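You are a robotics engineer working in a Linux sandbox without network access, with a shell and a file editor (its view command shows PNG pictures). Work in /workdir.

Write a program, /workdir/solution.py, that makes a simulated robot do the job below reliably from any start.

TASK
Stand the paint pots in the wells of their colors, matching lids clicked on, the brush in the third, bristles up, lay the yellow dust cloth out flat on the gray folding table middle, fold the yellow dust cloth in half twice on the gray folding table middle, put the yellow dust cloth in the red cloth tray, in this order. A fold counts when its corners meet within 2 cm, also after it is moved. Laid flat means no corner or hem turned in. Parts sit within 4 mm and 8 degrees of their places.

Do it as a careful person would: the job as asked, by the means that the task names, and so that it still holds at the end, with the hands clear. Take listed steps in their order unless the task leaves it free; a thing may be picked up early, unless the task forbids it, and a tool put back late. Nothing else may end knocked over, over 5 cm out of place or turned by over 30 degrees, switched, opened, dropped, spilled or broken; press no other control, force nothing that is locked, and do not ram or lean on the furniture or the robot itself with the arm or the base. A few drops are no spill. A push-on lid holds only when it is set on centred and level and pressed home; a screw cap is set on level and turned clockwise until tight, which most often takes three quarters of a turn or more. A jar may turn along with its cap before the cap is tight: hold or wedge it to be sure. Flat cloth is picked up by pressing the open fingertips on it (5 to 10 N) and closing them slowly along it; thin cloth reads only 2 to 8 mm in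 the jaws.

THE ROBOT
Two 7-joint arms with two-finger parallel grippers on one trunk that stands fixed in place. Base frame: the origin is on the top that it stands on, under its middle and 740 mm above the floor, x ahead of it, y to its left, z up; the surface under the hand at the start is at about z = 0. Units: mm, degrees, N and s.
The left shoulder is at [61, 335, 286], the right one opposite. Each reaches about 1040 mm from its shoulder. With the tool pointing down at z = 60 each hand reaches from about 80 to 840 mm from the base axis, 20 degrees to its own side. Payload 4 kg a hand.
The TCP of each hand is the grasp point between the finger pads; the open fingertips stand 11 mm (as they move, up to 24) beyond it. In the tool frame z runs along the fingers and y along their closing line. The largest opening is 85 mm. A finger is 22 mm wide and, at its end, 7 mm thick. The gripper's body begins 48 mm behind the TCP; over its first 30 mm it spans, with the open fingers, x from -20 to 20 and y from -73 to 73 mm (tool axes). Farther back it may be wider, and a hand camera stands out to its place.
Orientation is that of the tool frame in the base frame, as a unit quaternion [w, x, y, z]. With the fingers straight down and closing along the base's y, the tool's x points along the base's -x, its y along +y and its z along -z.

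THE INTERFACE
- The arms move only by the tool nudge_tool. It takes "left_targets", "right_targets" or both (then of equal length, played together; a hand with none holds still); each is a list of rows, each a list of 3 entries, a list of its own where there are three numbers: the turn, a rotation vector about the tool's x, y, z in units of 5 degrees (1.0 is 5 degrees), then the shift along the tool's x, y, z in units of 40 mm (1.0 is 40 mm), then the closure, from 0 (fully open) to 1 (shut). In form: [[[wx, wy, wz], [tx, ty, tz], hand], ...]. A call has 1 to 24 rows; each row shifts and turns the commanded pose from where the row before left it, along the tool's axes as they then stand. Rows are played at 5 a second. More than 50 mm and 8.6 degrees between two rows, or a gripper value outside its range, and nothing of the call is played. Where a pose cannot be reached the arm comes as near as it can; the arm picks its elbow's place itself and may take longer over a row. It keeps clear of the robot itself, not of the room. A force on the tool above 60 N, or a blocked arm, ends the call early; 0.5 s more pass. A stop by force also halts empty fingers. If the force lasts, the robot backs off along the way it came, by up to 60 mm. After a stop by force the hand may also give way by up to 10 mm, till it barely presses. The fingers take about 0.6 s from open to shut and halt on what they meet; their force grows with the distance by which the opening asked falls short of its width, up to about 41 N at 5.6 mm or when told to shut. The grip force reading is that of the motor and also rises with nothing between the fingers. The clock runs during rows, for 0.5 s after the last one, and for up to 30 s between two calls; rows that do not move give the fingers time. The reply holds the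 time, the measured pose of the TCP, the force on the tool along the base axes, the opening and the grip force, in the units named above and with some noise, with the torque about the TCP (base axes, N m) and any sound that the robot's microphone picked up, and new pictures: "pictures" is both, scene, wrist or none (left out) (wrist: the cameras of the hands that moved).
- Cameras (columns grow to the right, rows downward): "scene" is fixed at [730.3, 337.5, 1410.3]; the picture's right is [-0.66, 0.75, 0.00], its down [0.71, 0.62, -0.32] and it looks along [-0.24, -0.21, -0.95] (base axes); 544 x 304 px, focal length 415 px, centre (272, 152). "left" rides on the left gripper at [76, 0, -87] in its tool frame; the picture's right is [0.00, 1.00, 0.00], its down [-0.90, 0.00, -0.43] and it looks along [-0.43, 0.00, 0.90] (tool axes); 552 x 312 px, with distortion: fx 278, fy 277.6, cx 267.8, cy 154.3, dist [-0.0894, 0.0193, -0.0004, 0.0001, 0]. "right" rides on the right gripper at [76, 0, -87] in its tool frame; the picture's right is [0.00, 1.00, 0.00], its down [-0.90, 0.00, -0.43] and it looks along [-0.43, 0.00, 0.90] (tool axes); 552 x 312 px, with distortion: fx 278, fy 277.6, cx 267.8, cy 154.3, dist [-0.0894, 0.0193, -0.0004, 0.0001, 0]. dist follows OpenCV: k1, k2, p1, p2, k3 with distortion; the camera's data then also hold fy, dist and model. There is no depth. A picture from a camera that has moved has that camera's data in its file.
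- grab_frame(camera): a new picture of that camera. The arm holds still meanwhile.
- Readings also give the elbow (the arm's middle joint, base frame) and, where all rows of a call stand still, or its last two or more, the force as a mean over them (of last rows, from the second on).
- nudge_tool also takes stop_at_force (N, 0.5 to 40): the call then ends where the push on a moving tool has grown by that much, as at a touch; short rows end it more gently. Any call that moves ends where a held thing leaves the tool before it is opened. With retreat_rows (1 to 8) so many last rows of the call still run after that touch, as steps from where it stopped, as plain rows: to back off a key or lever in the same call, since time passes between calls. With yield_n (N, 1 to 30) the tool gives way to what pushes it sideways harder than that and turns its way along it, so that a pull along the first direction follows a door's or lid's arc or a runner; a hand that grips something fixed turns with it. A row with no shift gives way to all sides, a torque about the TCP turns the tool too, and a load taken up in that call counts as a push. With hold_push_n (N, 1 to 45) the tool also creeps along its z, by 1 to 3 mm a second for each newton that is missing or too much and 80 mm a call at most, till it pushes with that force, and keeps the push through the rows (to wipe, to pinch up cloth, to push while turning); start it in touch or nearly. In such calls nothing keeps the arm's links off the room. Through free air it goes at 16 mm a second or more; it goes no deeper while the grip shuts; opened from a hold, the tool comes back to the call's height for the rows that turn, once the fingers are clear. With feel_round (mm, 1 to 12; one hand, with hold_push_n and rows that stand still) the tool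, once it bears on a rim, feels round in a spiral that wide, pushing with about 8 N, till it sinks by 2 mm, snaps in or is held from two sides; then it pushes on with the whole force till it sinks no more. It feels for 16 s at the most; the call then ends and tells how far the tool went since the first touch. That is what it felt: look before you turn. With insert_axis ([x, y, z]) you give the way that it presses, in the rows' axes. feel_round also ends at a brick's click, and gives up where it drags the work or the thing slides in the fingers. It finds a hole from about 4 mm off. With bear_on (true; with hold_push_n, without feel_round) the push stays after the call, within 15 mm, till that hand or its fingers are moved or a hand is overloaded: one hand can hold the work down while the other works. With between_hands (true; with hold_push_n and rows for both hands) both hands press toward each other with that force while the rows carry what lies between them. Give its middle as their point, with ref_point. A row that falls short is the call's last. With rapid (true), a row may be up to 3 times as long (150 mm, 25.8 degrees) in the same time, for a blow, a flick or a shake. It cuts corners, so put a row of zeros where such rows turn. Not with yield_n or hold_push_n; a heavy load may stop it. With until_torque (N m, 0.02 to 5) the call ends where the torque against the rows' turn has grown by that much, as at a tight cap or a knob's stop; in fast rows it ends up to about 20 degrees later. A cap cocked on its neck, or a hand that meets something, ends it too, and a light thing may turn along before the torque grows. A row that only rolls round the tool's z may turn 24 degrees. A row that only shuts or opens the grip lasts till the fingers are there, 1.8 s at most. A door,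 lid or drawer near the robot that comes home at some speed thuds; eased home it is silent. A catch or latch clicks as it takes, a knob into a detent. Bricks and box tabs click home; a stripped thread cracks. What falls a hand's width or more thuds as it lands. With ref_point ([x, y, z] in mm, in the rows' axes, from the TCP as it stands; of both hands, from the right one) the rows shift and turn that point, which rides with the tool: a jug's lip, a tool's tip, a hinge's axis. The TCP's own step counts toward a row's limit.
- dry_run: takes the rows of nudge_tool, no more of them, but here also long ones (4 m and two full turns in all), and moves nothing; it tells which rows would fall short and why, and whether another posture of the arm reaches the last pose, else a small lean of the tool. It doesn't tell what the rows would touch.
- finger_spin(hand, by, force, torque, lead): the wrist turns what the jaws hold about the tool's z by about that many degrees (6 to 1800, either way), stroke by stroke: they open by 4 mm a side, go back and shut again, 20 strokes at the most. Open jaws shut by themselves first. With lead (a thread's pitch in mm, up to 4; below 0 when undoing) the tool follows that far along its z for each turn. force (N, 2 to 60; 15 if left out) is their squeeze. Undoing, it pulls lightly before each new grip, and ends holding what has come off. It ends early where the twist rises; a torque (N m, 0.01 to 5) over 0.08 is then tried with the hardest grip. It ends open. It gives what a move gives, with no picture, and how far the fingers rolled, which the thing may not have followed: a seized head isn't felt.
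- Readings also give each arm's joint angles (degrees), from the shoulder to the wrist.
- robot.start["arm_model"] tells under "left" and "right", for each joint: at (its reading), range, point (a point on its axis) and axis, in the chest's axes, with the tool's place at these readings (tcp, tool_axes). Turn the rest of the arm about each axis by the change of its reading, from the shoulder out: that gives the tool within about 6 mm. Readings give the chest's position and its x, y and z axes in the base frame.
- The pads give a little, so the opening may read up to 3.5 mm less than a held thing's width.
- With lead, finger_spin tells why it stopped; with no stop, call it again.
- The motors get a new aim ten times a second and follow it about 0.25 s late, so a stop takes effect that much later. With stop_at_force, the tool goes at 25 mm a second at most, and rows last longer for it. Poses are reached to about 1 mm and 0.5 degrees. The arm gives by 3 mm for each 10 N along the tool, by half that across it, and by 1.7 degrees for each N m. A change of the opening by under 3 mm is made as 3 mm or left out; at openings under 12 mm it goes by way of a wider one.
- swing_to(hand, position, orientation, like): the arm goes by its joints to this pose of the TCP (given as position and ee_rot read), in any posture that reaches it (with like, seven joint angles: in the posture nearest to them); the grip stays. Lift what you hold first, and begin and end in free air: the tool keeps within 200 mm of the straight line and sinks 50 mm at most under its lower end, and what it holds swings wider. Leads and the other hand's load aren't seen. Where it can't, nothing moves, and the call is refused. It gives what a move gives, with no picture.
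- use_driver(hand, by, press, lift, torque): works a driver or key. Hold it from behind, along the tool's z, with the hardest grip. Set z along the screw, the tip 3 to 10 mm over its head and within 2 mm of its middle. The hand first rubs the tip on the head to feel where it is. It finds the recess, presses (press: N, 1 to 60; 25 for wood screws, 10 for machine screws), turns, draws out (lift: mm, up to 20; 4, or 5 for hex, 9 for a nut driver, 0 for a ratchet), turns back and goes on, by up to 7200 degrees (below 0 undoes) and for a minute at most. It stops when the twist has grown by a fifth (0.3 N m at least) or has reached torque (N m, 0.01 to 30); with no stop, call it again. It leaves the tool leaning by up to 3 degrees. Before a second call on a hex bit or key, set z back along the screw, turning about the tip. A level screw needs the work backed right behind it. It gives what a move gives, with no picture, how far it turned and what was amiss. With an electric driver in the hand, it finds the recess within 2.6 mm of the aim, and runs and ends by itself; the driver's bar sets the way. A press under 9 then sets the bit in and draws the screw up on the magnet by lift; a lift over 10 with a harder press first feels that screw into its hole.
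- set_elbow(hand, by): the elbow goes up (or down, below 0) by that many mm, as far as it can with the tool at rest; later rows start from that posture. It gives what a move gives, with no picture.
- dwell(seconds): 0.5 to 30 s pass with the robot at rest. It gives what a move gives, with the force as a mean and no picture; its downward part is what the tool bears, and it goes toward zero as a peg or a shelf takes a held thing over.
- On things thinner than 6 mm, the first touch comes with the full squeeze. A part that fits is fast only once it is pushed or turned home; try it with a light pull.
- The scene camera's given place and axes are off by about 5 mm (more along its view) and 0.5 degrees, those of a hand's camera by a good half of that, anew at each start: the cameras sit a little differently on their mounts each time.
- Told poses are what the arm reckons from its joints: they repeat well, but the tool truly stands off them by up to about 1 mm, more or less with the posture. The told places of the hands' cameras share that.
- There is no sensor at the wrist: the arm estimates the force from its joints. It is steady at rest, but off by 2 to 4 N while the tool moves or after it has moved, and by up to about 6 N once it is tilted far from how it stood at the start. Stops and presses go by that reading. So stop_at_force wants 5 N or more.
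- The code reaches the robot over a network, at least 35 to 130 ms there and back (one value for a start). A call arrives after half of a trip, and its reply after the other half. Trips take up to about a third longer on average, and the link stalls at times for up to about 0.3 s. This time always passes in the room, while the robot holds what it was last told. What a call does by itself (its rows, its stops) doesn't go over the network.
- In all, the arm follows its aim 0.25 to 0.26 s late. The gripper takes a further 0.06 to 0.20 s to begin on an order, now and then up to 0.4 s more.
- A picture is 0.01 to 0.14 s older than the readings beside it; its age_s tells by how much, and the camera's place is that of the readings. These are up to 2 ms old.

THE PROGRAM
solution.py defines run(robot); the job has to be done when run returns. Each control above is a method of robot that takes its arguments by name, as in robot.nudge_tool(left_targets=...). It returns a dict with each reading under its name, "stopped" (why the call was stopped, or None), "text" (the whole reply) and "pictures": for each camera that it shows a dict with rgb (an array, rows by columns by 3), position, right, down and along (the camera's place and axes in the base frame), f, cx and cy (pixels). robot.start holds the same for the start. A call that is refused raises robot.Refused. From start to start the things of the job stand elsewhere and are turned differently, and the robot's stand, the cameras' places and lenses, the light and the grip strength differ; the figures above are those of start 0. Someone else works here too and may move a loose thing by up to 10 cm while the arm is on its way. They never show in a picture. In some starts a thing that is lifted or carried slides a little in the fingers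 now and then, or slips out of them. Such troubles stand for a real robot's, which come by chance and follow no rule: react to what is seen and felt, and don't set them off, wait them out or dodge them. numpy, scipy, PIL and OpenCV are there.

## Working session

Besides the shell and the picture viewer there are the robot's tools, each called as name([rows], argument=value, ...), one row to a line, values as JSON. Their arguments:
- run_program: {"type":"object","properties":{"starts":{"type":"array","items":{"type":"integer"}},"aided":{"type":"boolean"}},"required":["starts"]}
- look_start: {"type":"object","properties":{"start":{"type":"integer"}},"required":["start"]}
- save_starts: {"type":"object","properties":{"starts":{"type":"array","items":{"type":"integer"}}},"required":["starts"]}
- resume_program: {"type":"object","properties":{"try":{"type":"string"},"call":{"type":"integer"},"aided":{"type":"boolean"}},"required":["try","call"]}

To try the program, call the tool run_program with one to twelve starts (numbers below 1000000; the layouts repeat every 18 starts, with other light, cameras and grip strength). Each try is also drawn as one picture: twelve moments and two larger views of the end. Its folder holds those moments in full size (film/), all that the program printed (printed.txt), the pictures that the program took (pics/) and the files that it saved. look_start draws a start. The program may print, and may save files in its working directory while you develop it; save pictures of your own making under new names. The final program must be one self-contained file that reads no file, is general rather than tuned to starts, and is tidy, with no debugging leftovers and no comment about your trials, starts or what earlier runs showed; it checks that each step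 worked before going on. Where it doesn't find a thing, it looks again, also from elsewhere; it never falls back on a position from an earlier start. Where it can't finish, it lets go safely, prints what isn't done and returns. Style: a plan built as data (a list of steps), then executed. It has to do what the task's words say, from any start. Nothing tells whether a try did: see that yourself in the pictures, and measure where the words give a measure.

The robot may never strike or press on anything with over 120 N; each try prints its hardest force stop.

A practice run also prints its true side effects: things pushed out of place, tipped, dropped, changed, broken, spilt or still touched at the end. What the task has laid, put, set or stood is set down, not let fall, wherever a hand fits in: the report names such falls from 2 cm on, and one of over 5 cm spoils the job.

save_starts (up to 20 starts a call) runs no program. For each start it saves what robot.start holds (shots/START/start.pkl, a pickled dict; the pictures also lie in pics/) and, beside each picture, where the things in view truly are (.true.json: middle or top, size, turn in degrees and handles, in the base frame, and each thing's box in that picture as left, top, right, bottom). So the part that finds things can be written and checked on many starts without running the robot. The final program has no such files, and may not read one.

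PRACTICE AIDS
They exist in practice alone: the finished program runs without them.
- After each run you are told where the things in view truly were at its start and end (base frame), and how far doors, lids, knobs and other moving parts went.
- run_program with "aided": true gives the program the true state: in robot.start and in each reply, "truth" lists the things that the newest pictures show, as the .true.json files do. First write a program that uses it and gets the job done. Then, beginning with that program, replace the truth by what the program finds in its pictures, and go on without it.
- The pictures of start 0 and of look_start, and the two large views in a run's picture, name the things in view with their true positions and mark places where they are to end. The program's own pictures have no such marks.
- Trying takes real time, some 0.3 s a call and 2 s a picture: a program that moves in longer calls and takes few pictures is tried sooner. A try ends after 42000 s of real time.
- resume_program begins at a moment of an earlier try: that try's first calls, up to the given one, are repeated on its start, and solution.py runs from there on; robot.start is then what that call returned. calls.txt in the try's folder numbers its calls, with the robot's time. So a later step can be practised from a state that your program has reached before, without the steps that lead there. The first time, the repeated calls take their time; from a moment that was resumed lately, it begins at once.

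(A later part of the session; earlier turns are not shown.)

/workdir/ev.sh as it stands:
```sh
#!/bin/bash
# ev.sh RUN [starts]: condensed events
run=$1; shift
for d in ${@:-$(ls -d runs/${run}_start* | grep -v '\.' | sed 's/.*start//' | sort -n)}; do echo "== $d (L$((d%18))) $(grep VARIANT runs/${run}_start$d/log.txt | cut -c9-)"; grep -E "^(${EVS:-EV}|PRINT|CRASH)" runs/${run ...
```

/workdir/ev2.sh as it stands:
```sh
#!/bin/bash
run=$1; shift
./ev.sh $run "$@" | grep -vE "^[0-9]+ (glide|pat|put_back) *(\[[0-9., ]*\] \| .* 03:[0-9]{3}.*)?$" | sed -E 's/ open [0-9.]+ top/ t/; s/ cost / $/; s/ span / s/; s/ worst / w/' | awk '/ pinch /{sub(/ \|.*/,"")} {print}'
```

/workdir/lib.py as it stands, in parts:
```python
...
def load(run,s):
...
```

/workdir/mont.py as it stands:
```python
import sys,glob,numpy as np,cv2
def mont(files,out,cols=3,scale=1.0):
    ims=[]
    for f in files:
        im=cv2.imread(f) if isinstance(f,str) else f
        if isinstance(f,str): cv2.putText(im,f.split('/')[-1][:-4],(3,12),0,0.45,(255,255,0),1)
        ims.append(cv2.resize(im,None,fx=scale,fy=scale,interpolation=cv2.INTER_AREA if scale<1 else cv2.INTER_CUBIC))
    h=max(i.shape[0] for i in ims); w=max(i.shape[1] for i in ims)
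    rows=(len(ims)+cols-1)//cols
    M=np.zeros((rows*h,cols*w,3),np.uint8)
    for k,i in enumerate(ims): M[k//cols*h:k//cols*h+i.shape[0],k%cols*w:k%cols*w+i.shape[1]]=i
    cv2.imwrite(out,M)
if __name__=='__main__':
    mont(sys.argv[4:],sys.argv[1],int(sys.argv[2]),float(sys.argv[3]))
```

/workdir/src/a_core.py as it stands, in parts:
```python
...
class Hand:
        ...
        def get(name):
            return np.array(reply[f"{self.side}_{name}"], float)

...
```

```bash
cd /workdir; ./ev2.sh 025 62 65 67 69 70 81 | cut -c1-190
```

```text
== 62 (L8) 
PRINT green lid: the green lid slipped from the fingers
193 see [252,141,243,200] w122 | n40 t 62 z [1,3,2,1] 03:118 12:138 01:152 23:209 02:155 13:262
212 pinch [2.5 2.5] rl o40 2@33 3@34 s243 $6 at [230 100] c-45
taut 203 3.1
246 see [336,198,326,246] w11 | n44 t 30 z [1,1,1,2] 03:317 12:331 01:249 23:207
267 pinch [1.9 2.5] lr o40 0@35 1@34 s243 $6 at [250  70] c90
taut 247 3.3
307 see [336,275,308,273] w14 | n49 t 17 z [1,1,1,2] 03:322 12:335 01:261 23:274
326 pinch [2.5 2.5] lr o40 2@32 3@32 s243 $10 at [270  70] c-105
taut 259 3.3
360 see [327,275,333,271] w6 | n54 t 10 z [2,1,1,2] 03:331 12:330 01:270 23:273
413 pinch [2.5 3.1] lr o40 0@35 1@34 s243 $5 at [250  70] c90
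taut 263 3.4
460 see [331,276,321,273] w6 | n59 t 14 z [1,1,1,2] 03:322 12:334 01:277 23:272
477 pinch [2.8 2.5] rl o40 2@33 3@33 s243 $6 at [230 100] c-45
taut 263 4.6
514 see [329,276,333,274] w4 | n64 t 7 z [1,1,1,3] 03:336 12:334 01:275 23:276
539 pinch F1 [2.5 2.5] lr o54  s245 $15 at [200  70] c45 
539 wings [[[143,143],[143,143]],[[142,142],[145,146]]] | n66 t 40 z [1,1,1,2] 03:291 12:291 01:277 23:275 
548 glide [2.5, 2.5] | n67 t 33 z [1,1,3,5] 03:9 12:6
563 see [283,166,278,164] w4 | n69 t 10 z [1,1,3,5] 03:9 12:7
631 see [280,166,279,166] w4 | n70 t 10 z [1,1,3,5] 03:9 12:6
652 pinch F2 [4.7 3.7] lr o54  s134 $9 at [200 100] c-45 
652 wings [[[112,113],[114,115]],[[111,116],[118,119]]] | n72 t 45 z [1,1,3,4] 03:12 12:6 
685 see [275,166,274,165] w3 | n73 t 16 z [1,1,3,4] 03:10 12:5
701 pinch F2 [4.7 4. ] lr o54  s133 $9 at [200 100] c-45 
701 wings [[[117,118],[114,115]],[[114,115],[117,133]]] | n75 t 39 z [1,1,3,5] 03:8 12:27 
735 see [273,166,278,168] w6 | n76 t 19 z [1,1,3,5] 03:6 12:27
750 pinch F2 [12.4  4. ] lr o54  s135 $9 at [200 100] c-45 
750 wings [[[116,117],[120,121]],[[114,118],[119,135]]] | n78 t 42 z [1,1,3,4] 03:13 12:26 
CAP
== 65 (L11) 
159 see [235,171,170,174] w45 | n33 t 61 z [1,1,1,1] 03:143 12:175 01:112 23:214 02:194 13:241
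178 pinch [2.8 1.6] rl o40 2@34 3@35 s243 $9 at [270 182] c-30
taut 231 3.0
214 see [312,269,300,274] w24 | n38 t 25 z [1,1,5,1] 03:331 12:308 01:275 23:242
241 pinch [2.5 2.5] rl o40 0@32 1@33 s243 $17 at [290 152] c75
taut 251 8.6
271 see [287,274,324,277] w10 | n42 t 23 z [1,2,10,1] 03:324 12:296 01:268 23:271
294 pinch [2.8 2.8] rl o40 2@32 3@35 s243 $10 at [210 122] c-60
taut 259 3.8
334 see [332,276,336,274] w4 | n47 t 6 z [1,1,2,1] 03:334 12:337 01:273 23:278
350 pinch F1 [2.5 2.5] lr o54  s245 $4 at [250 122] c30 
350 wings [[[144,145],[147,148]],[[136,137],[138,139]]] | n49 t 42 z [1,1,2,1] 03:290 12:294 01:274 23:278 
359 glide [2.5, 2.5] | n50 t 31 z [1,1,4,3] 03:8 12:8
374 see [283,171,277,167] w6 | n52 t 16 z [1,1,4,3] 03:8 12:8
419 see [281,167,276,165] w4 | n53 t 8 z [1,1,4,3] 03:5 12:6
444 pinch F2 [2.8 3.1] rl o54  s134 $1 at [310 152] c-90 
444 wings [[[110,110],[119,121]],[[115,117],[119,132]]] | n55 t 43 z [1,1,6,3] 03:10 12:21 
482 see [272,164,272,169] w9 | n56 t 18 z [1,1,2,3] 03:2 12:16
506 pinch F2 [3.7 3.1] rl o54  s135 $1 at [270 152] c-90 
506 wings [[[108,109],[111,113]],[[114,115],[118,131]]] | n58 t 45 z [1,1,3,3] 03:2 12:16 
543 see [275,163,273,170] w4 | n59 t 13 z [1,1,5,3] 03:3 12:7
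565 pinch F2 [4.7 5.9] rl o54  s135 $2 at [270 152] c-90 
565 wings [[[107,108],[112,115]],[[114,115],[117,131]]] | n61 t 44 z [1,1,3,3] 03:2 12:25 
608 see [272,165,273,169] w10 | n62 t 18 z [1,1,4,3] 03:2 12:23
PRINT fold the cloth in half again: both layers of the cloth could not be taken
619 see [272,164,273,168] w11 | n64 t 18 z [1,1,4,3] 03:2 12:23
655 pinch [0.] r o26 2@124 s0 $0 at [280 152] c-135
673 see [274,166,273,169] w11 | n66 t 19 z [1,1,4,3] 03:2 12:23
694 pinch [1.6] r o30 2@132 s0 $0 at [280 152] c-135
706 glide [1.6] | n68 t 40 z [1,2,1,1] 23:38
721 see [236,179,294,196] w29 | n69 t 36 z [1,2,1,1] 23:33
736 pinch [1.9 2.5] lr o40 1@31 2@65 s191 $4 at [290 122] c75
taut 199 3.1
CAP
== 67 (L13) 
169 see [208,186,214,137] w32 | n33 t 53 z [1,1,2,1] 03:165 12:165 01:135 23:219 02:188 13:277
185 pinch [1.9 3.5] rl o40 3@33 0@46 s243 $2 at [290  50] c75
taut 227 5.7
218 see [226,230,251,155] w21 | n37 t 35 z [1,2,2,1] 03:147 12:146 01:200 23:247 02:263 13:269
235 pinch [2.4 1.9] rl o40 2@34 3@35 s243 $2 at [250  50] c-60
taut 227 9.7
269 see [313,271,300,271] w13 | n42 t 18 z [1,3,1,5] 03:312 12:311 01:269 23:252
289 pinch [2.9 3.2] lr o40 0@35 1@34 s243 $0 at [270  20] c90
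taut 259 4.4
328 see [330,267,329,276] w3 | n47 t 8 z [1,2,1,2] 03:335 12:335 01:277 23:271
345 pinch F1 [2.4 2.4] lr o54  s242 $1 at [270  50] c-90 
345 wings [[[144,144],[144,146]],[[131,132],[138,139]]] | n49 t 41 z [1,2,1,2] 03:273 12:294 01:277 23:275 
353 glide [2.4, 2.4] | n50 t 31 z [2,4,1,1] 03:12 12:11
368 see [288,166,267,165] w4 | n52 t 9 z [2,4,1,1] 03:12 12:11
410 see [269,167,287,165] w5 | n53 t 7 z [2,4,1,1] 03:11 12:11
PRINT press the crease: the first fold is not true
419 see [268,166,287,164] w5 | n55 t 7 z [2,4,1,1] 03:11 12:11
436 pinch [0.] r o26 3@134 s0 $0 at [280  50] c90
453 see [267,164,286,165] w4 | n57 t 8 z [2,4,1,1] 03:10 12:10
472 pinch [1.9] r o30 3@140 s0 $0 at [280  50] c90
484 glide [1.9] | n59 t 60 z [1,1,1,18] 01:67 23:65
500 see [323,100,186,174] w38 | n60 t 54 z [4,1,1,38] 23:55
518 pinch [1.6 5.1] rl o40 0@64 1@44 s191 $4 at [270  50] c60
taut 144 5.4
560 see [242,282,358,211] w96 | n64 t 50 z [1,1,1,1] 03:190 12:310 01:130 23:275 02:213 13:306
578 pinch [2.4 2.4] rl o40 2@35 3@35 s243 $4 at [250  50] c-60
taut 260 3.3
616 see [327,279,331,264] w8 | n68 t 13 z [1,13,1,1] 03:328 12:320 01:257 23:276
639 pinch F1 [2.4 2.4] lr o54  s241 $2 at [270  20] c30 
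639 wings [[[142,144],[143,145]],[[136,137],[134,135]]] | n70 t 41 z [1,13,1,1] 03:269 12:280 01:263 23:275 
649 glide [2.4, 2.4] | n71 t 30 z [1,1,3,4] 03:11 12:26
665 see [276,169,277,162] w6 | n73 t 20 z [1,1,3,4] 03:11 12:25
707 see [276,166,279,163] w3 | n74 t 11 z [1,1,4,4] 03:11 12:25
731 pinch F2 [6.7 2.4] rl o54  s133 $1 at [250  20] c60 
731 wings [[[113,114],[121,123]],[[119,119],[117,118]]] | n76 t 43 z [1,1,4,4] 03:6 12:22 
CAP
== 69 (L15) 
PRINT cream pot: the cream pot slipped from the fingers
176 see [220,151,234,101] w52 | n37 t 73 z [1,15,14,1] 03:180 12:166 01:114 23:190 02:176 13:269
200 pinch [3.5 2.7] rl o40 2@33 3@33 s243 $11 at [210 120] c-45
taut 231 3.4
236 see [267,247,271,275] w21 | n41 t 31 z [1,1,1,2] 03:275 12:250 01:265 23:247 02:377 13:355
254 pinch [2.7 2.7] lr o40 0@33 1@20 s243 $13 at [210 150] c135
taut 259 4.7
288 see [331,277,320,266] w12 | n45 t 10 z [1,1,3,1] 03:317 12:333 01:272 23:275
306 pinch [2.7 2.7] rl o40 2@35 3@34 s243 $10 at [210 120] c-45
taut 259 3.2
342 see [330,277,333,271] w5 | n50 t 7 z [1,1,1,1] 03:332 12:335 01:271 23:279
359 pinch F1 [2.3 2.3] lr o54  s244 $20 at [240  90] c60 
359 wings [[[143,144],[142,143]],[[135,135],[127,129]]] | n52 t 41 z [1,1,1,1] 03:272 12:292 01:272 23:278 
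368 glide [2.3, 2.3] | n53 t 35 z [1,2,4,3] 03:8 12:11
382 see [284,170,277,166] w6 | n54 t 19 z [1,2,4,3] 03:8 12:10
429 see [281,167,277,164] w3 | n55 t 10 z [2,2,4,3] 03:7 12:9
450 pinch F2 [2.7 3.5] rl o54  s133 $9 at [200 150] c-45 
450 wings [[[115,116],[118,119]],[[114,114],[117,118]]] | n57 t 46 z [2,2,4,3] 03:7 12:5 
485 see [271,167,272,165] w3 | n58 t 9 z [2,2,4,3] 03:2 12:4
504 pinch F2 [3.9 3.5] rl o54  s134 $9 at [220 150] c-30 
504 wings [[[115,118],[112,114]],[[112,113],[118,120]]] | n60 t 46 z [2,2,4,3] 03:4 12:15 
512 glide [3.5, 3.5] | n61 t 33 z [1,1,8,8] SPREAD 33 T[2, 3] OB,IT,OT-IB [[10,-5],[-2,0],[23,-21]]
526 see [185,147,167,145] w22 | n63 t 29 z [1,1,8,7] SPREAD 35 T[2, 3] OB,IT,OT-IB [[9,-5],[-2,0],[25,-23]]
PRINT fold the cloth in half again: the second fold is not true
535 see [186,146,165,144] w23 | n65 t 29 z [1,1,8,7] SPREAD 35 T[2, 3] OB,IT,OT-IB [[9,-5],[-2,0],[25,-23]]
569 pinch [0.] r o26 2@84 s0 $0 at [260 150] c-105
587 see [186,151,166,143] w22 | n67 t 29 z [1,1,8,5] SPREAD 31 T[2, 3] OB,IT,OT-IB [[10,-5],[-2,0],[20,-21]]
621 pinch [2.] r o30 2@97 s0 $0 at [260 150] c-105
650 see [323,120,330,186] w15 | n70 t 31 z [20,1,1,1] 03:188 12:319 01:109 23:175 02:332 13:226
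668 pinch [2.7 7. ] rl o40 2@65 0@43 s304 $7 at [250 150] c30
taut 324 0.2
720 see [237,220,395,131] w53 | n74 t 30 z [6,1,1,6] 03:330 12:309 01:129 23:183 02:392 13:208
758 pinch [2.3 2.3] lr o40 1@25 3@35 s191 $14 at [230  90] c-90
CAP
== 70 (L16) 
166 see [248,182,178,148] w78 | n34 t 63 z [1,1,2,10] 03:57
184 pinch [2.8 3.2] rl o40 2@34 3@21 s243 $8 at [230 130] c-45
taut 255 4.1
250 see [305,265,288,274] w42 | n38 t 25 z [1,1,1,14] 03:235 12:299 01:271 23:237
269 pinch [2.8 2.4] lr o40 0@34 1@34 s243 $10 at [210 130] c135
taut 255 4.2
308 see [328,270,325,276] w9 | n43 t 16 z [1,1,1,16] 03:316 12:330 01:271 23:267
336 pinch [2.8 3.6] rl o40 2@33 3@27 s225 $8 at [210 100] c-45
taut 225 6.8
372 see [327,273,327,275] w7 | n48 t 8 z [1,1,1,5] 03:333 12:333 01:274 23:267
388 pinch [2.4 2.8] rl o40 2@35 3@33 s243 $8 at [230 130] c-45
taut 255 3.7
425 see [334,278,333,271] w5 | n53 t 6 z [1,1,1,6] 03:333 12:337 01:272 23:279
454 pinch [2.8 2.8] rl o40 2@34 3@32 s243 $12 at [270 160] c-30
taut 263 3.7
496 see [333,277,333,272] w4 | n58 t 6 z [1,1,1,5] 03:333 12:338 01:271 23:278
522 pinch [2.4 2.8] rl o40 0@33 1@34 s243 $13 at [250  70] c75
taut 247 3.7
556 see [328,275,332,275] w5 | n63 t 10 z [1,1,2,5] 03:334 12:333 01:275 23:278
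582 pinch [2.8 2.8] rl o40 3@32 0@36 s304 $10 at [230 130] c30
taut 320 3.2
620 see [330,275,335,272] w4 | n68 t 7 z [1,1,2,4] 03:335 12:336 01:272 23:277
642 pinch F1 [2.4 2.4] lr o54  s243 $15 at [200  70] c45 
642 wings [[[146,146],[142,144]],[[143,147],[141,147]]] | n70 t 40 z [1,1,2,4] 03:292 12:293 01:271 23:277 
652 glide [2.4, 2.4] | n71 t 31 z [1,2,4,6] 03:7 12:8
665 see [282,172,276,163] w6 | n72 t 16 z [1,2,4,7] 03:7 12:8
736 see [282,168,276,165] w4 | n73 t 11 z [1,2,5,6] 03:8 12:8
758 pinch F2 [2.4 3.6] lr o54  s134 $9 at [200 100] c-45 
758 wings [[[122,123],[119,119]],[[114,115],[116,116]]] | n75 t 42 z [1,3,5,7] 03:11 12:4 
CAP
== 81 (L9) 
171 see [180,160,243,181] w66 | n33 t 67 z [1,1,1,1] 03:170 12:93 01:125 23:218 02:179 13:238
185 pinch [2.3 2.3] lr o40 2@33 3@34 s243 $12 at [250  20] c-105
taut 247 5.2
223 see [327,282,333,255] w19 | n37 t 20 z [1,1,4,1] 03:335 12:295 01:264 23:275
238 pinch [2.3 2.3] lr o40 2@33 3@34 s243 $9 at [250  20] c-90
taut 259 3.9
278 see [333,276,333,269] w4 | n42 t 6 z [1,1,1,1] 03:336 12:330 01:272 23:277
left the tool rise_to<pinch<g
304 pinch F1 [2.3 2.3] lr o54  s242 $5 at [250  80] c0 
304 wings [[[140,142],[141,143]],[[131,132],[136,138]]] | n44 t 41 z [1,1,1,1] 03:289 12:283 01:273 23:276 
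314 glide [2.3, 2.3] | n45 t 31 z [1,1,1,3] 03:5 12:12
327 see [277,168,277,170] w3 | n46 t 16 z [1,1,1,3] 03:5 12:11
370 see [276,165,277,169] w4 | n47 t 7 z [1,1,1,3] 03:5 12:10
390 pinch F2 [2.8 3.9] rl o54  s135 $2 at [210 -10] c60 
390 wings [[[105,106],[107,109]],[[115,116],[117,124]]] | n49 t 41 z [2,1,1,3] 03:2 12:9 
427 see [272,163,276,168] w2 | n50 t 11 z [2,1,1,3] 03:7 12:10
450 pinch F2 [3.2 3.9] rl o54  s134 $2 at [210 -10] c60 
450 wings [[[107,107],[114,117]],[[117,119],[118,127]]] | n52 t 41 z [2,1,3,3] 03:9 12:12 
488 see [272,164,275,166] w5 | n53 t 11 z [1,1,1,2] 03:16 12:6
506 pinch F2 [2.3 3.9] rl o54  s133 $2 at [210 -10] c60 
506 wings [[[107,107],[113,116]],[[118,124],[118,122]]] | n55 t 40 z [1,1,1,3] 03:13 12:8 
545 see [255,166,277,165] w7 | n56 t 18 z [2,1,2,3] 03:6 12:6
PRINT fold the cloth in half again: the first fold is not true
554 see [254,166,276,164] w7 | n58 t 18 z [2,1,2,3] 03:6 12:6
569 pinch [0.] r o26 0@128 s0 $1 at [240  50] c90
586 see [262,166,272,166] w4 | n60 t 15 z [2,1,2,3] 03:5 12:5
600 pinch [0.] r o30 0@136 s0 $1 at [240  50] c90
617 see [262,167,275,162] w6 | n62 t 16 z [2,1,2,3] 03:5 12:7
633 pinch [2.1] r o34 0@135 s0 $1 at [240  50] c90
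662 see [298,92,300,157] w31 | n65 t 50 z [9,1,1,1] 03:178 12:259 01:107 23:156 02:322 13:157
680 pinch [2.3 3.2] rl o40 2@33 3@90 s161 $10 at [230  20] c75
taut 109 5.1
745 see [251,197,348,163] w44 | n69 t 43 z [1,1,2,10] 03:144 12:331 01:106 23:203 02:331 13:196
CAP
```

```bash
cd /workdir; cat t_p3.py t_shots.py t_seq.py lib.py; ./ev2.sh 024 | grep -E "==|gather|SPREAD" | cut -c1-170
```

```text
import sys,re
from lib import *
for run in sys.argv[1:]:
  for s in starts_of(run):
    L=open(f'runs/{run}_start{s}/log.txt').read().split('\n')
    try: S=load(run,s)
    except Exception: continue
    prev=''
    for l in L:
        if not l.startswith('EV'): continue
        m=re.match(r'EV \d+ (gather|pinch) \[(.*?)\] (\w\w) (.*?) (cost|span).*\| n(\d+)',l)
        if m and (m[1]=='gather' or 'o85' in l or 'o76' in l or 'o54' in l):
            n=int(m[6]); k=max(i for i in range(n) if 'seed' not in S[i]['tag'] and 'gather' not in S[i]['tag'] and 'pinch' not in S[i]['tag'])
            t=S[k]['truth']['yellow dust cloth']; C=np.array(t['own_corners'])
            top=[0,1] if C[0,2]+C[1,2]>C[2,2]+C[3,2] else [3,2]; low=[3-i for i in top]
            P=S[n]['poses']; h={'l':'left','r':'right'}; a,b=(tip_of(P[h[c]])[:2] for c in m[3])
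            v=unit(a-b); u=unit(C[1,:2]-C[0,:2]); v=across(u)*np.sign(across(u)@v); F=np.c_[u,v]
            T,B=(a-C[top,:2].mean(0))@F,(a-C[low,:2].mean(0))@F
            C1=np.array(S[n]['truth']['yellow dust cloth']['own_corners']); mv=((C1-C)[:,:2]@u)
            print(run,s,n,m[2],m[3],m[4][:22],'top',top,'w',round(apart(*C[top])),round(apart(*C[low])),'tip-top',T.round(),'tip-low',B.round(),'lean',(P[h[m[3][0]]][4:6]@F).round(),'mv',mv[top].round(),mv[low].round())
"""t_shots.py RUN cols scale start:n,n ... -> raw shots with the true corners"""
import sys
from lib import *
run,cols,k=sys.argv[1],int(sys.argv[2]),float(sys.argv[3]); ims=[]
for a in sys.argv[4:]:
    s,ns=a.split(':'); S=load(run,s)
    for n in ns.split(','):
        for sh in ([S[int(n)]] if n.isdigit() else [x for x in S if x['tag'].startswith(n.replace('_',' '))]):
            im=cv2.resize(np.ascontiguousarray(sh['pic']['rgb'][...,::-1]),None,fx=k,fy=k,interpolation=cv2.INTER_CUBIC if k>1 else cv2.INTER_AREA); c=sh['truth'].get('yellow dust cloth')
            if c and sh['camera']!='scene':
                v=View(sh['pic'],85,sh['mount'] if sh['camera']=='left' else np.zeros(6),np.ones(3))
                for i,p in enumerate(v.pixels(np.array(c['own_corners']))):
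                    if np.isfinite(p).all() and abs(p).max()<2000: dots(im,p,(255,0,0),k,2); cv2.putText(im,str(i),tuple((p*k+4).astype(int).tolist()),0,.4,(255,0,0))
            cv2.putText(im,f"{s}:{sh['n']} {sh['camera'][0]} {sh['tag'][:22]} {sh['opening'].get(sh['camera'],'')}",(3,12),0,.45,(0,0,255),1); ims.append(im)
mont(ims,'v/a.png',cols)
import sys,re
from lib import *
run=sys.argv[1]; ims=[]
half=int(sys.argv[2]); res=float(sys.argv[3]); cols=int(sys.argv[4])
for a in sys.argv[5:]:
    s,_,ns=a.partition(':'); S=load(run,int(s)); L=open(f'runs/{run}_start{s}/log.txt').read().split('\n')
    evs=[(i,int(re.search(r'\| n(\d+)',l).group(1))) for i,l in enumerate(L) if l.startswith('EV') and ' see ' in l and re.search(r'\| n\d',l)]
    for k,(i,n) in enumerate(evs):
        if ns and n not in eval('['+ns+']'): continue
        sh=S[n]; c=sh['truth']['yellow dust cloth']; v=seen(sh); t=Sheet(v,np.array(c['centre'][:2])); t.view=v
        nxt=L[i:evs[k+1][0] if k+1<len(evs) else None]; pin=[l.split('pinch')[1].split('|')[0].strip() for l in nxt if l.startswith('EV') and ' pinch' in l]
        im,to=sheet_img(t,f'{s}:{n} {c["lies_open"]} {" ".join(pin)}',half,res,c['own_corners'])
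        for j,l in enumerate(nxt):
            if 'press<pinch' in l and 'hold_push' in l:
                for m in nxt[j+1:j+3]:
                    if m.startswith('     l ') or m.startswith('     r '):
                        p=np.array(m.split('|')[0].split()[1:],float); tp=tip_of(p); ax=axes_of(p)
                        for sg in (-1,1):
                            q=[tp+ax[:,1]*sg*(p[6]/2+d)+ax[:,0]*w for d,w in ((0,-11),(0,11),(7,11),(7,-11))]
                            cv2.polylines(im,[np.array([to(x) for x in q])],True,(255,0,255),1)
        ims.append(im)
mont(ims,'v/a.png',cols)
import glob,pickle,numpy as np,cv2
from mont import mont
exec(''.join(open(f).read() for f in sorted(glob.glob('/workdir/src/[a-z]_*.py'))))
np.set_printoptions(precision=2,suppress=True,linewidth=200)
STARTS=(12,28,48,46,84,64,120,138,156,174,192,210)
def shots(run,s): return pickle.load(open(f'/workdir/runs/{run}_start{s}/shots.pkl','rb'))
def gray_of(S):
    sh=S[0]; v=View(sh['pic'],85,np.zeros(6),np.ones(3)); g,_,ok=v.plan(0,(500,340),140,5); return np.median(sample(v.rgb,v.pixels(np.dstack([g,0*g[...,0]])))[ok],0)
def view_of(sh,gray,mount=np.zeros(6)): return View(sh['pic'],sh['opening'][sh['camera']],mount,gray)
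def canvas(v,k=2,gain=110): return cv2.resize(np.clip(v.light[...,::-1]*gain,0,255).astype('u1'),None,fx=k,fy=k,interpolation=cv2.INTER_CUBIC)
def dots(im,px,col=(255,0,0),k=2,r=1):
    for p in np.reshape(px,(-1,2)): cv2.circle(im,tuple(np.round(((p+.5)*k-.5)*16).astype(int).tolist()),r*16,col,-1,cv2.LINE_AA,4)
def all_parts(): return [Pot('green paint pot','green'),Pot('cream paint pot','cream'),Lid('green pot lid','green'),Lid('cream pot lid','cream'),Brush('stubby touch-up brush','handle')]
def layout(n):
    import json; T={}
    for f in glob.glob(f'/workdir/shots/{n%18}/**/*.true.json',recursive=True):
        d=json.load(open(f)); d=d if isinstance(d,list) else d.get('things',d)
        for t in d: T[t['name']]=t
    return T
def sheet_img(sh,label='',half=230,res=1.15,C=None,extra=None):
    c=sh.centre; g=np.arange(-half,half,res); X,Y=np.meshgrid(c[0]-g,c[1]-g,indexing='ij'); v=sh.view
    im=np.clip(sample(v.light,v.pixels(np.dstack([X,Y,0*X+2])))[...,::-1]*140,0,255).astype('u1').copy()
    to=lambda p:(int(round((c[1]-p[1]+half)/res)),int(round((c[0]-p[0]+half)/res)))
    for p in sh.outline[::5]: cv2.circle(im,to(p),0,(0,0,255),-1)
    for k,p in enumerate(C if C is not None else []): cv2.circle(im,to(p),2,(255,0,0),-1); cv2.putText(im,str(k),to(np.array(p[:2])+(-12,0)),0,.4,(255,255,255))
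    cv2.putText(im,label,(3,12),0,.45,(255,255,0),1)
    return im,to
def load(run,s):
    out=[]
    with open(f'/workdir/runs/{run}_start{s}/shots.pk','rb') as f:
        while True:
            try: out.append(pickle.load(f))
            except EOFError: break
    for sh in out:
        if sh['gray'] is None and len(out)>1: sh['gray']=out[1]['gray']
    return out
def seen(sh): return View(sh['pic'],sh['opening'][sh['camera']],sh['mount'],sh['gray'])
def starts_of(run): return sorted(int(d.split('start')[1]) for d in glob.glob(f'/workdir/runs/{run}_start*') if d.split('start')[1].isdigit())
== 19 (L1) (85, 16, 14)
== 20 (L2) (54, 16, 20)
268 gather [5.9 3.9] lr o54 $5 at [192 160] c-45 | n23 t 42 z [2,3,1,1] 03:2 12:18
276 glide [3.9, 3.5] | n24 t 33 z [1,1,2,3] SPREAD 34 T[0, 1] OB,IT,OT-IB [[30,-11],[-2,1],[1,-4]]
290 see [184,146,170,143] w8 | n25 t 23 z [1,1,2,3] SPREAD 34 T[0, 1] OB,IT,OT-IB [[30,-11],[-2,1],[1,-4]]
300 see [179,144,169,142] w9 | n27 t 23 z [1,1,2,3] SPREAD 34 T[0, 1] OB,IT,OT-IB [[30,-11],[-2,1],[1,-4]]
== 27 (L9) (85, 16, 22)
== 28 (L10) (85, 16, 14)
227 gather [3.6 4.8] rl o85 $2 at [268  70] c60 | n20 t 57 z [2,3,1,1] 03:6 12:9
233 glide [3.6, 4.8] | n21 t 44 z [1,1,2,7] SPREAD 16 T[0, 1] OB,IT,OT-IB [[8,-4],[-7,0],[6,-2]]
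251 see [169,138,171,149] w6 | n23 t 24 z [1,2,2,8] SPREAD 16 T[0, 1] OB,IT,OT-IB [[8,-4],[-7,0],[4,0]]
== 30 (L12) (54, 16, 20)
227 gather [7.2 3.5] lr o54 $1 at [270 102] c-75 | n20 t 39 z [2,3,1,1] 03:4 12:5
234 glide [4.9, 3.5] | n21 t 33 z [1,3,4,5] SPREAD 15 T[0, 1] OB,IT,OT-IB [[11,2],[-3,-3],[2,-7]]
247 see [171,144,170,143] w3 | n23 t 17 z [1,3,4,5] SPREAD 15 T[0, 1] OB,IT,OT-IB [[11,2],[-3,-3],[1,-7]]
274 see [170,137,173,146] w4 | n26 t 17 z [1,3,4,5] SPREAD 15 T[0, 1]
290 see [169,139,172,147] w4 | n27 t 17 z [0,1,3,3] SPREAD 15 T[0, 1]
== 32 (L14) (85, 16, 22)
== 35 (L17) (85, 16, 14)
228 gather [4.9 6.8] rl o85 $2 at [270  70] c60 | n20 t 56 z [3,3,1,1] 03:4 12:5
235 glide [4.9, 6.8] | n21 t 44 z [1,1,2,4] SPREAD 18 T[0, 1] OB,IT,OT-IB [[14,-5],[-3,1],[-1,3]]
253 see [168,129,173,142] w4 | n23 t 29 z [1,1,2,4] SPREAD 19 T[0, 1] OB,IT,OT-IB [[15,-4],[-3,1],[-2,3]]
281 see [166,126,133,140] w28 | n25 t 41 z [4,12,11,14] SPREAD 21 T[0, 1]
== 37 (L1) (54, 16, 20)
== 38 (L2) (85, 16, 22)
== 45 (L9) (85, 16, 14)
== 46 (L10) (54, 16, 20)
210 gather [5.3 6. ] lr o54 $1 at [270 100] c-75 | n20 t 40 z [2,3,1,1] 03:6 12:6
217 glide [4.8, 5.5] | n21 t 31 z [1,2,4,5] SPREAD 15 T[0, 1] OB,IT,OT-IB [[11,4],[-3,-2],[3,-3]]
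233 see [169,143,166,142] w2 | n23 t 15 z [1,2,4,5] SPREAD 15 T[0, 1] OB,IT,OT-IB [[11,4],[-2,-1],[3,-3]]
== 48 (L12) (85, 16, 22)
234 gather [74.  76.8] rl o85 $1 at [268  68] c60 | n20 t 32 z [3,3,1,1] 03:3 12:6
```

```bash
cd /workdir; python3 t_shots.py 025 3 1.0 54:61,62,64,65,68,69 77:68,69,72,73 69:56,57
```

```text
(no output)
```

View /workdir/v/a.png

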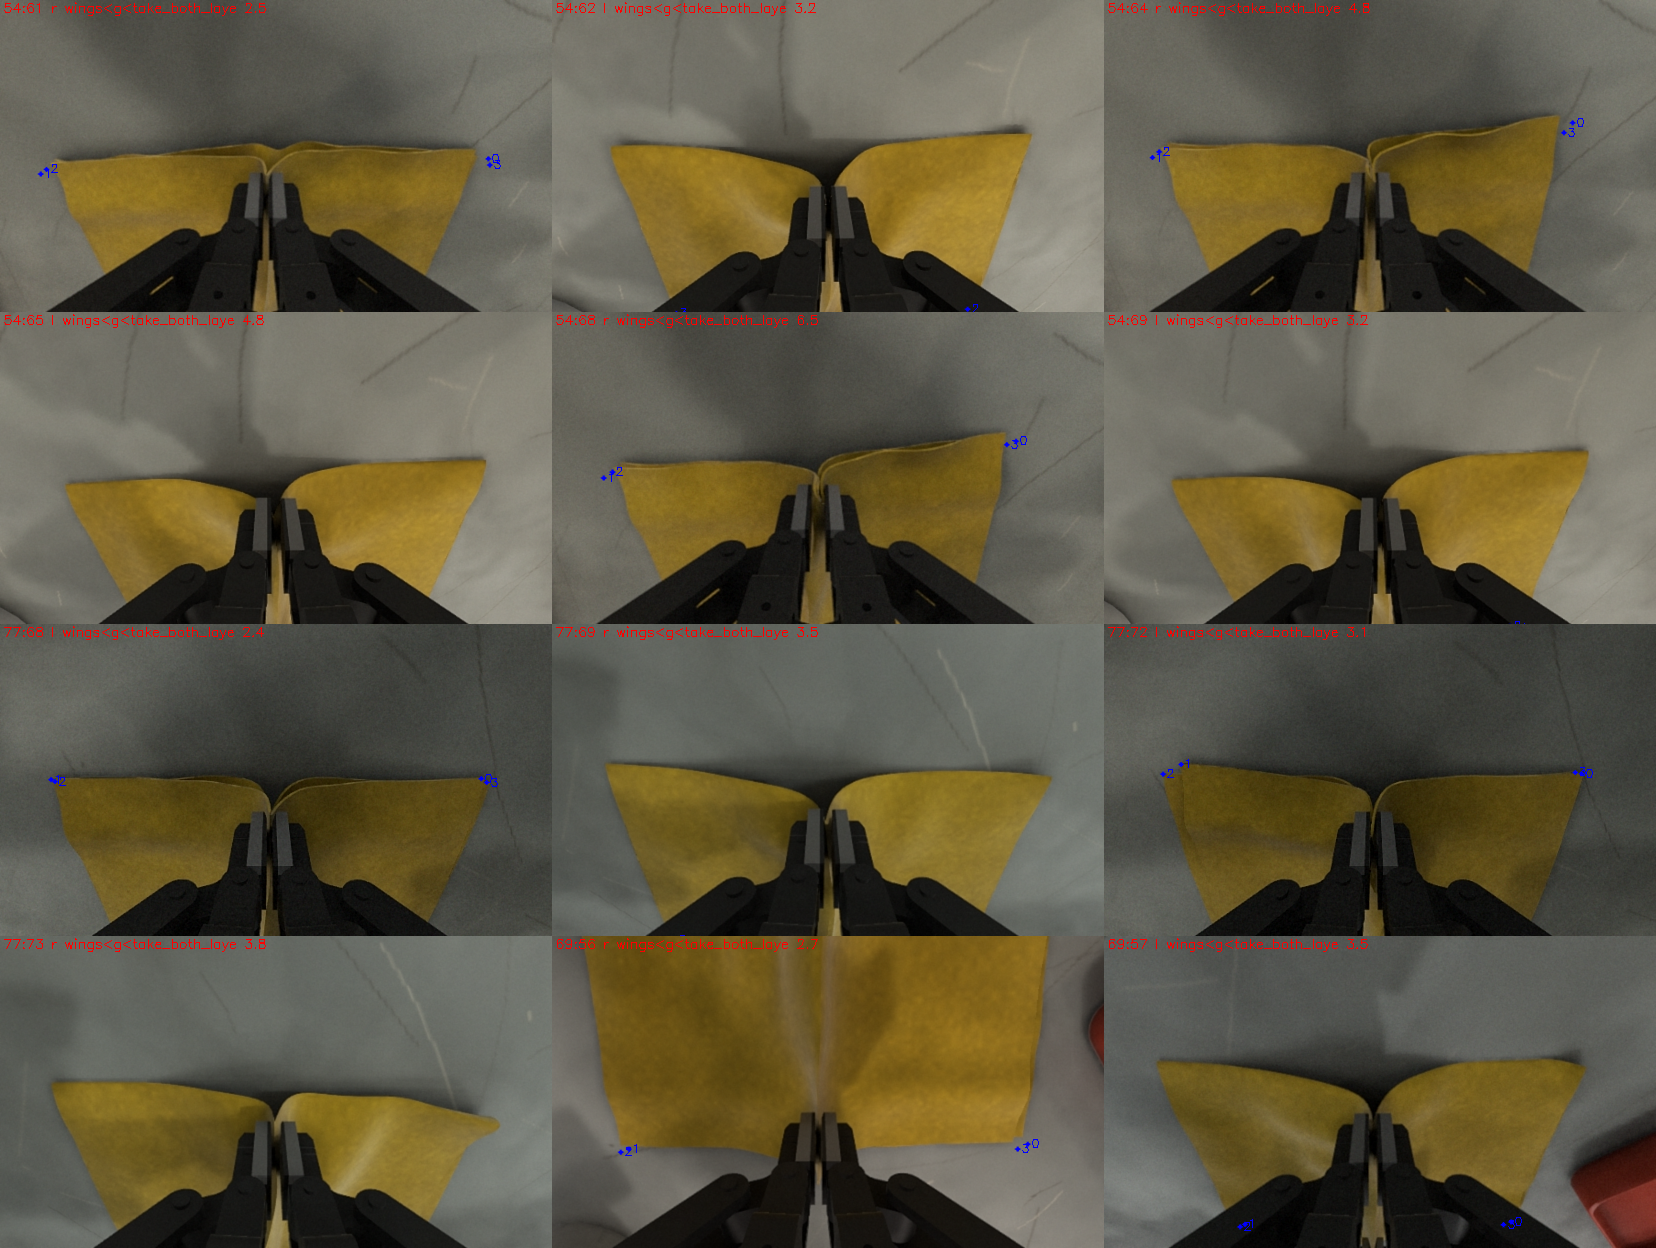

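```bash
cd /workdir; cat > t_zoom.py <<'EOF'
"""t_zoom.py RUN cols start:n,.. -> the middle of raw shots, enlarged"""
import sys
from lib import *
run,cols=sys.argv[1],int(sys.argv[2]); ims=[]
for a in sys.argv[3:]:
    if '=' in a: run=a.split('=')[1]; continue
    s,ns=a.split(':'); S=load(run,s)
    for n in ns.split(','):
        sh=S[int(n)]; rgb=sh['pic']['rgb'][105:215,178:358,::-1].astype('f4'); rgb=np.clip(255*(rgb/np.percentile(rgb,99))**.8,0,255).astype('u1')
        im=cv2.resize(rgb,None,fx=2.3,fy=2.3,interpolation=cv2.INTER_CUBIC)
        cv2.putText(im,f"{run} {s}:{sh['n']} {sh['camera'][0]} {sh['opening'].get(sh['camera'],'')}",(3,12),0,.45,(0,0,255),1); ims.append(im)
mont(ims,'v/a.png',cols)
EOF
python3 t_zoom.py 025 4 54:61,64 57:66,69 77:68,72,75 62:71,74,77 65:54,57 67:75 70:74 81:48,51,54 r=024 20:22 30:19 46:19 28:19 35:19 48:19; grep -A12 "slide_jaws<pinch<g" runs/025_start54/log.txt | tail -60 | grep -A2 -E "slide_jaws|rise_to" | cut -c1-170 | head -40
```

```text
[461.2] slide_jaws<pinch<g rows 3 real 29 {'hold_push_n': 9} 
     l 126.1 45.4 25.8 29.8 -0.1 -0.3 2.5 | err 0.3 -1.5 3.7 -0.3 | F 2.6 -0.8 7.5 | T 0.10 -0.13 0.20 | q 76 32 0 136 0 12 -107
     r 339.0 170.6 25.4 30.2 0.4 0.2 2.5 | err 0.8 0.4 3.7 0.0 | F 1.0 -0.2 10.6 | T 0.00 -0.06 -0.14 | q 52 54 -17 78 18 50 -44
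[462.4] play_out<_outed<rise_to rows 3 real 19  
     l 125.6 47.2 49.3 29.8 -0.1 0.1 2.5 | err -0.5 1.8 -0.7 0.0 | F 2.9 0.0 0.2 | T 0.29 -0.22 0.35 | q 76 28 0 135 0 18 -107
     r 338.0 169.0 48.3 30.2 0.3 0.1 2.5 | err -1.0 -1.6 -1.7 -0.0 | F 2.3 -0.9 0.5 | T 0.39 0.02 0.05 | q 52 52 -18 78 18 53 -43
--
[581.2] slide_jaws<pinch<g rows 3 real 90 {'hold_push_n': 18} 
     r 217.8 132.9 26.6 210.6 0.2 0.5 6.5 | err 1.3 2.6 7.1 0.0 | F 3.4 0.7 17.3 | T -0.10 0.24 0.12 | q 61 46 -16 98 19 38 123
     l 335.0 195.7 26.1 30.4 -3.1 -2.3 3.2 | err 1.1 -0.8 6.7 -0.2 | F 1.6 -0.1 18.3 | T 0.33 -0.30 0.11 | q 21 33 -2 131 -7 18 -46
[582.9] play_out<_outed<rise_to rows 3 real 18  
     r 216.1 129.8 44.9 210.6 0.2 -0.2 2.5 | err -1.7 -3.1 -5.1 -0.0 | F -0.3 0.7 -0.5 | T 0.14 -0.22 -0.05 | q 60 44 -17 97 19 42 124
     l 334.2 196.0 49.6 30.4 -3.3 -2.2 3.2 | err -0.5 0.5 -0.3 0.0 | F 1.6 1.2 0.9 | T 0.09 -0.23 0.23 | q 21 29 -1 130 -7 23 -47
--
[584.0] play_out<_outed<rise_to rows 2 real 16  
     r 216.5 129.2 28.2 210.6 0.2 -0.2 2.5 | err 0.4 -0.6 0.2 0.0 | F 1.4 -0.2 2.0 | T -0.04 0.06 -0.04 | q 60 46 -17 98 19 40 123
     l 333.1 196.4 26.7 30.4 -3.3 -2.2 3.2 | err -1.6 0.9 -1.2 0.0 | F -0.8 0.5 -0.4 | T -0.08 0.07 0.22 | q 21 33 -2 131 -7 18 -46
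--
[648.9] slide_jaws<pinch<g rows 3 real 80 {'hold_push_n': 18} 
     r 219.0 128.4 27.2 212.9 -0.0 0.8 9.1 | err 0.8 3.3 7.5 0.0 | F 0.8 0.9 17.6 | T -0.26 0.08 0.14 | q 63 45 -11 99 13 37 131
     l 332.5 196.8 26.3 33.4 -3.0 -2.0 5.5 | err 0.8 0.3 7.0 0.1 | F 0.8 1.6 17.6 | T 0.18 -0.14 0.18 | q 28 33 7 132 -22 19 -34
[650.6] play_out<_outed<rise_to rows 3 real 21  
     r 218.4 124.2 45.0 213.0 -0.1 0.1 4.8 | err -0.6 -4.3 -5.0 0.1 | F 0.6 1.3 0.1 | T 0.01 0.06 0.00 | q 63 43 -12 98 13 40 132
     l 330.7 197.2 47.2 33.3 -3.2 -2.1 4.8 | err -1.5 0.6 -2.8 -0.1 | F -0.4 0.5 0.9 | T -0.05 0.09 0.19 | q 30 30 10 131 -21 23 -36
--
[651.8] play_out<_outed<rise_to rows 2 real 12  
     r 219.3 126.1 32.6 212.9 0.0 0.3 4.8 | err 0.9 1.9 4.6 -0.1 | F 1.1 1.2 8.8 | T 0.10 -0.03 -0.14 | q 63 44 -12 98 13 38 131
     l 331.3 196.6 28.6 33.2 -3.3 -2.1 4.8 | err 0.6 -0.6 0.7 -0.0 | F 1.1 1.3 1.7 | T 0.02 -0.14 0.17 | q 28 33 8 132 -22 20 -34
--
[714.9] slide_jaws<pinch<g rows 3 real 95 {'hold_push_n': 18} 
     r 216.8 120.5 26.3 214.3 0.3 0.6 7.6 | err 1.3 3.0 6.8 0.0 | F 0.7 0.8 18.5 | T -0.07 -0.15 -0.12 | q 60 45 -17 100 20 37 126
     l 327.4 192.6 26.3 34.6 -3.2 -2.3 3.2 | err 1.0 0.4 7.6 -0.0 | F -3.3 0.6 16.3 | T -0.18 0.39 0.17 | q 27 33 5 132 -20 18 -38
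[716.0] play_out<_outed<rise_to rows 3 real 16  
     r 215.4 116.6 46.1 214.3 0.0 -0.1 6.5 | err -1.4 -4.0 -3.9 0.0 | F 1.4 0.4 0.4 | T -0.07 0.03 0.07 | q 59 43 -18 100 19 40 127
     l 326.0 193.2 48.5 34.6 -3.6 -2.3 3.2 | err -1.1 0.8 -1.4 -0.0 | F 1.1 1.6 0.6 | T -0.12 -0.18 0.19 | q 29 29 7 131 -18 23 -40
--
[717.2] play_out<_outed<rise_to rows 2 real 10  
     r 215.3 117.0 28.0 214.3 0.0 -0.1 6.5 | err -0.1 0.4 0.0 0.0 | F 1.0 0.1 1.2 | T -0.16 -0.14 -0.07 | q 60 45 -17 100 20 38 126
     l 326.8 192.7 27.8 34.7 -3.7 -2.4 3.2 | err 0.8 -0.5 -0.1 0.1 | F 1.0 0.9 0.2 | T 0.14 -0.08 0.08 | q 27 33 5 132 -20 19 -38
```

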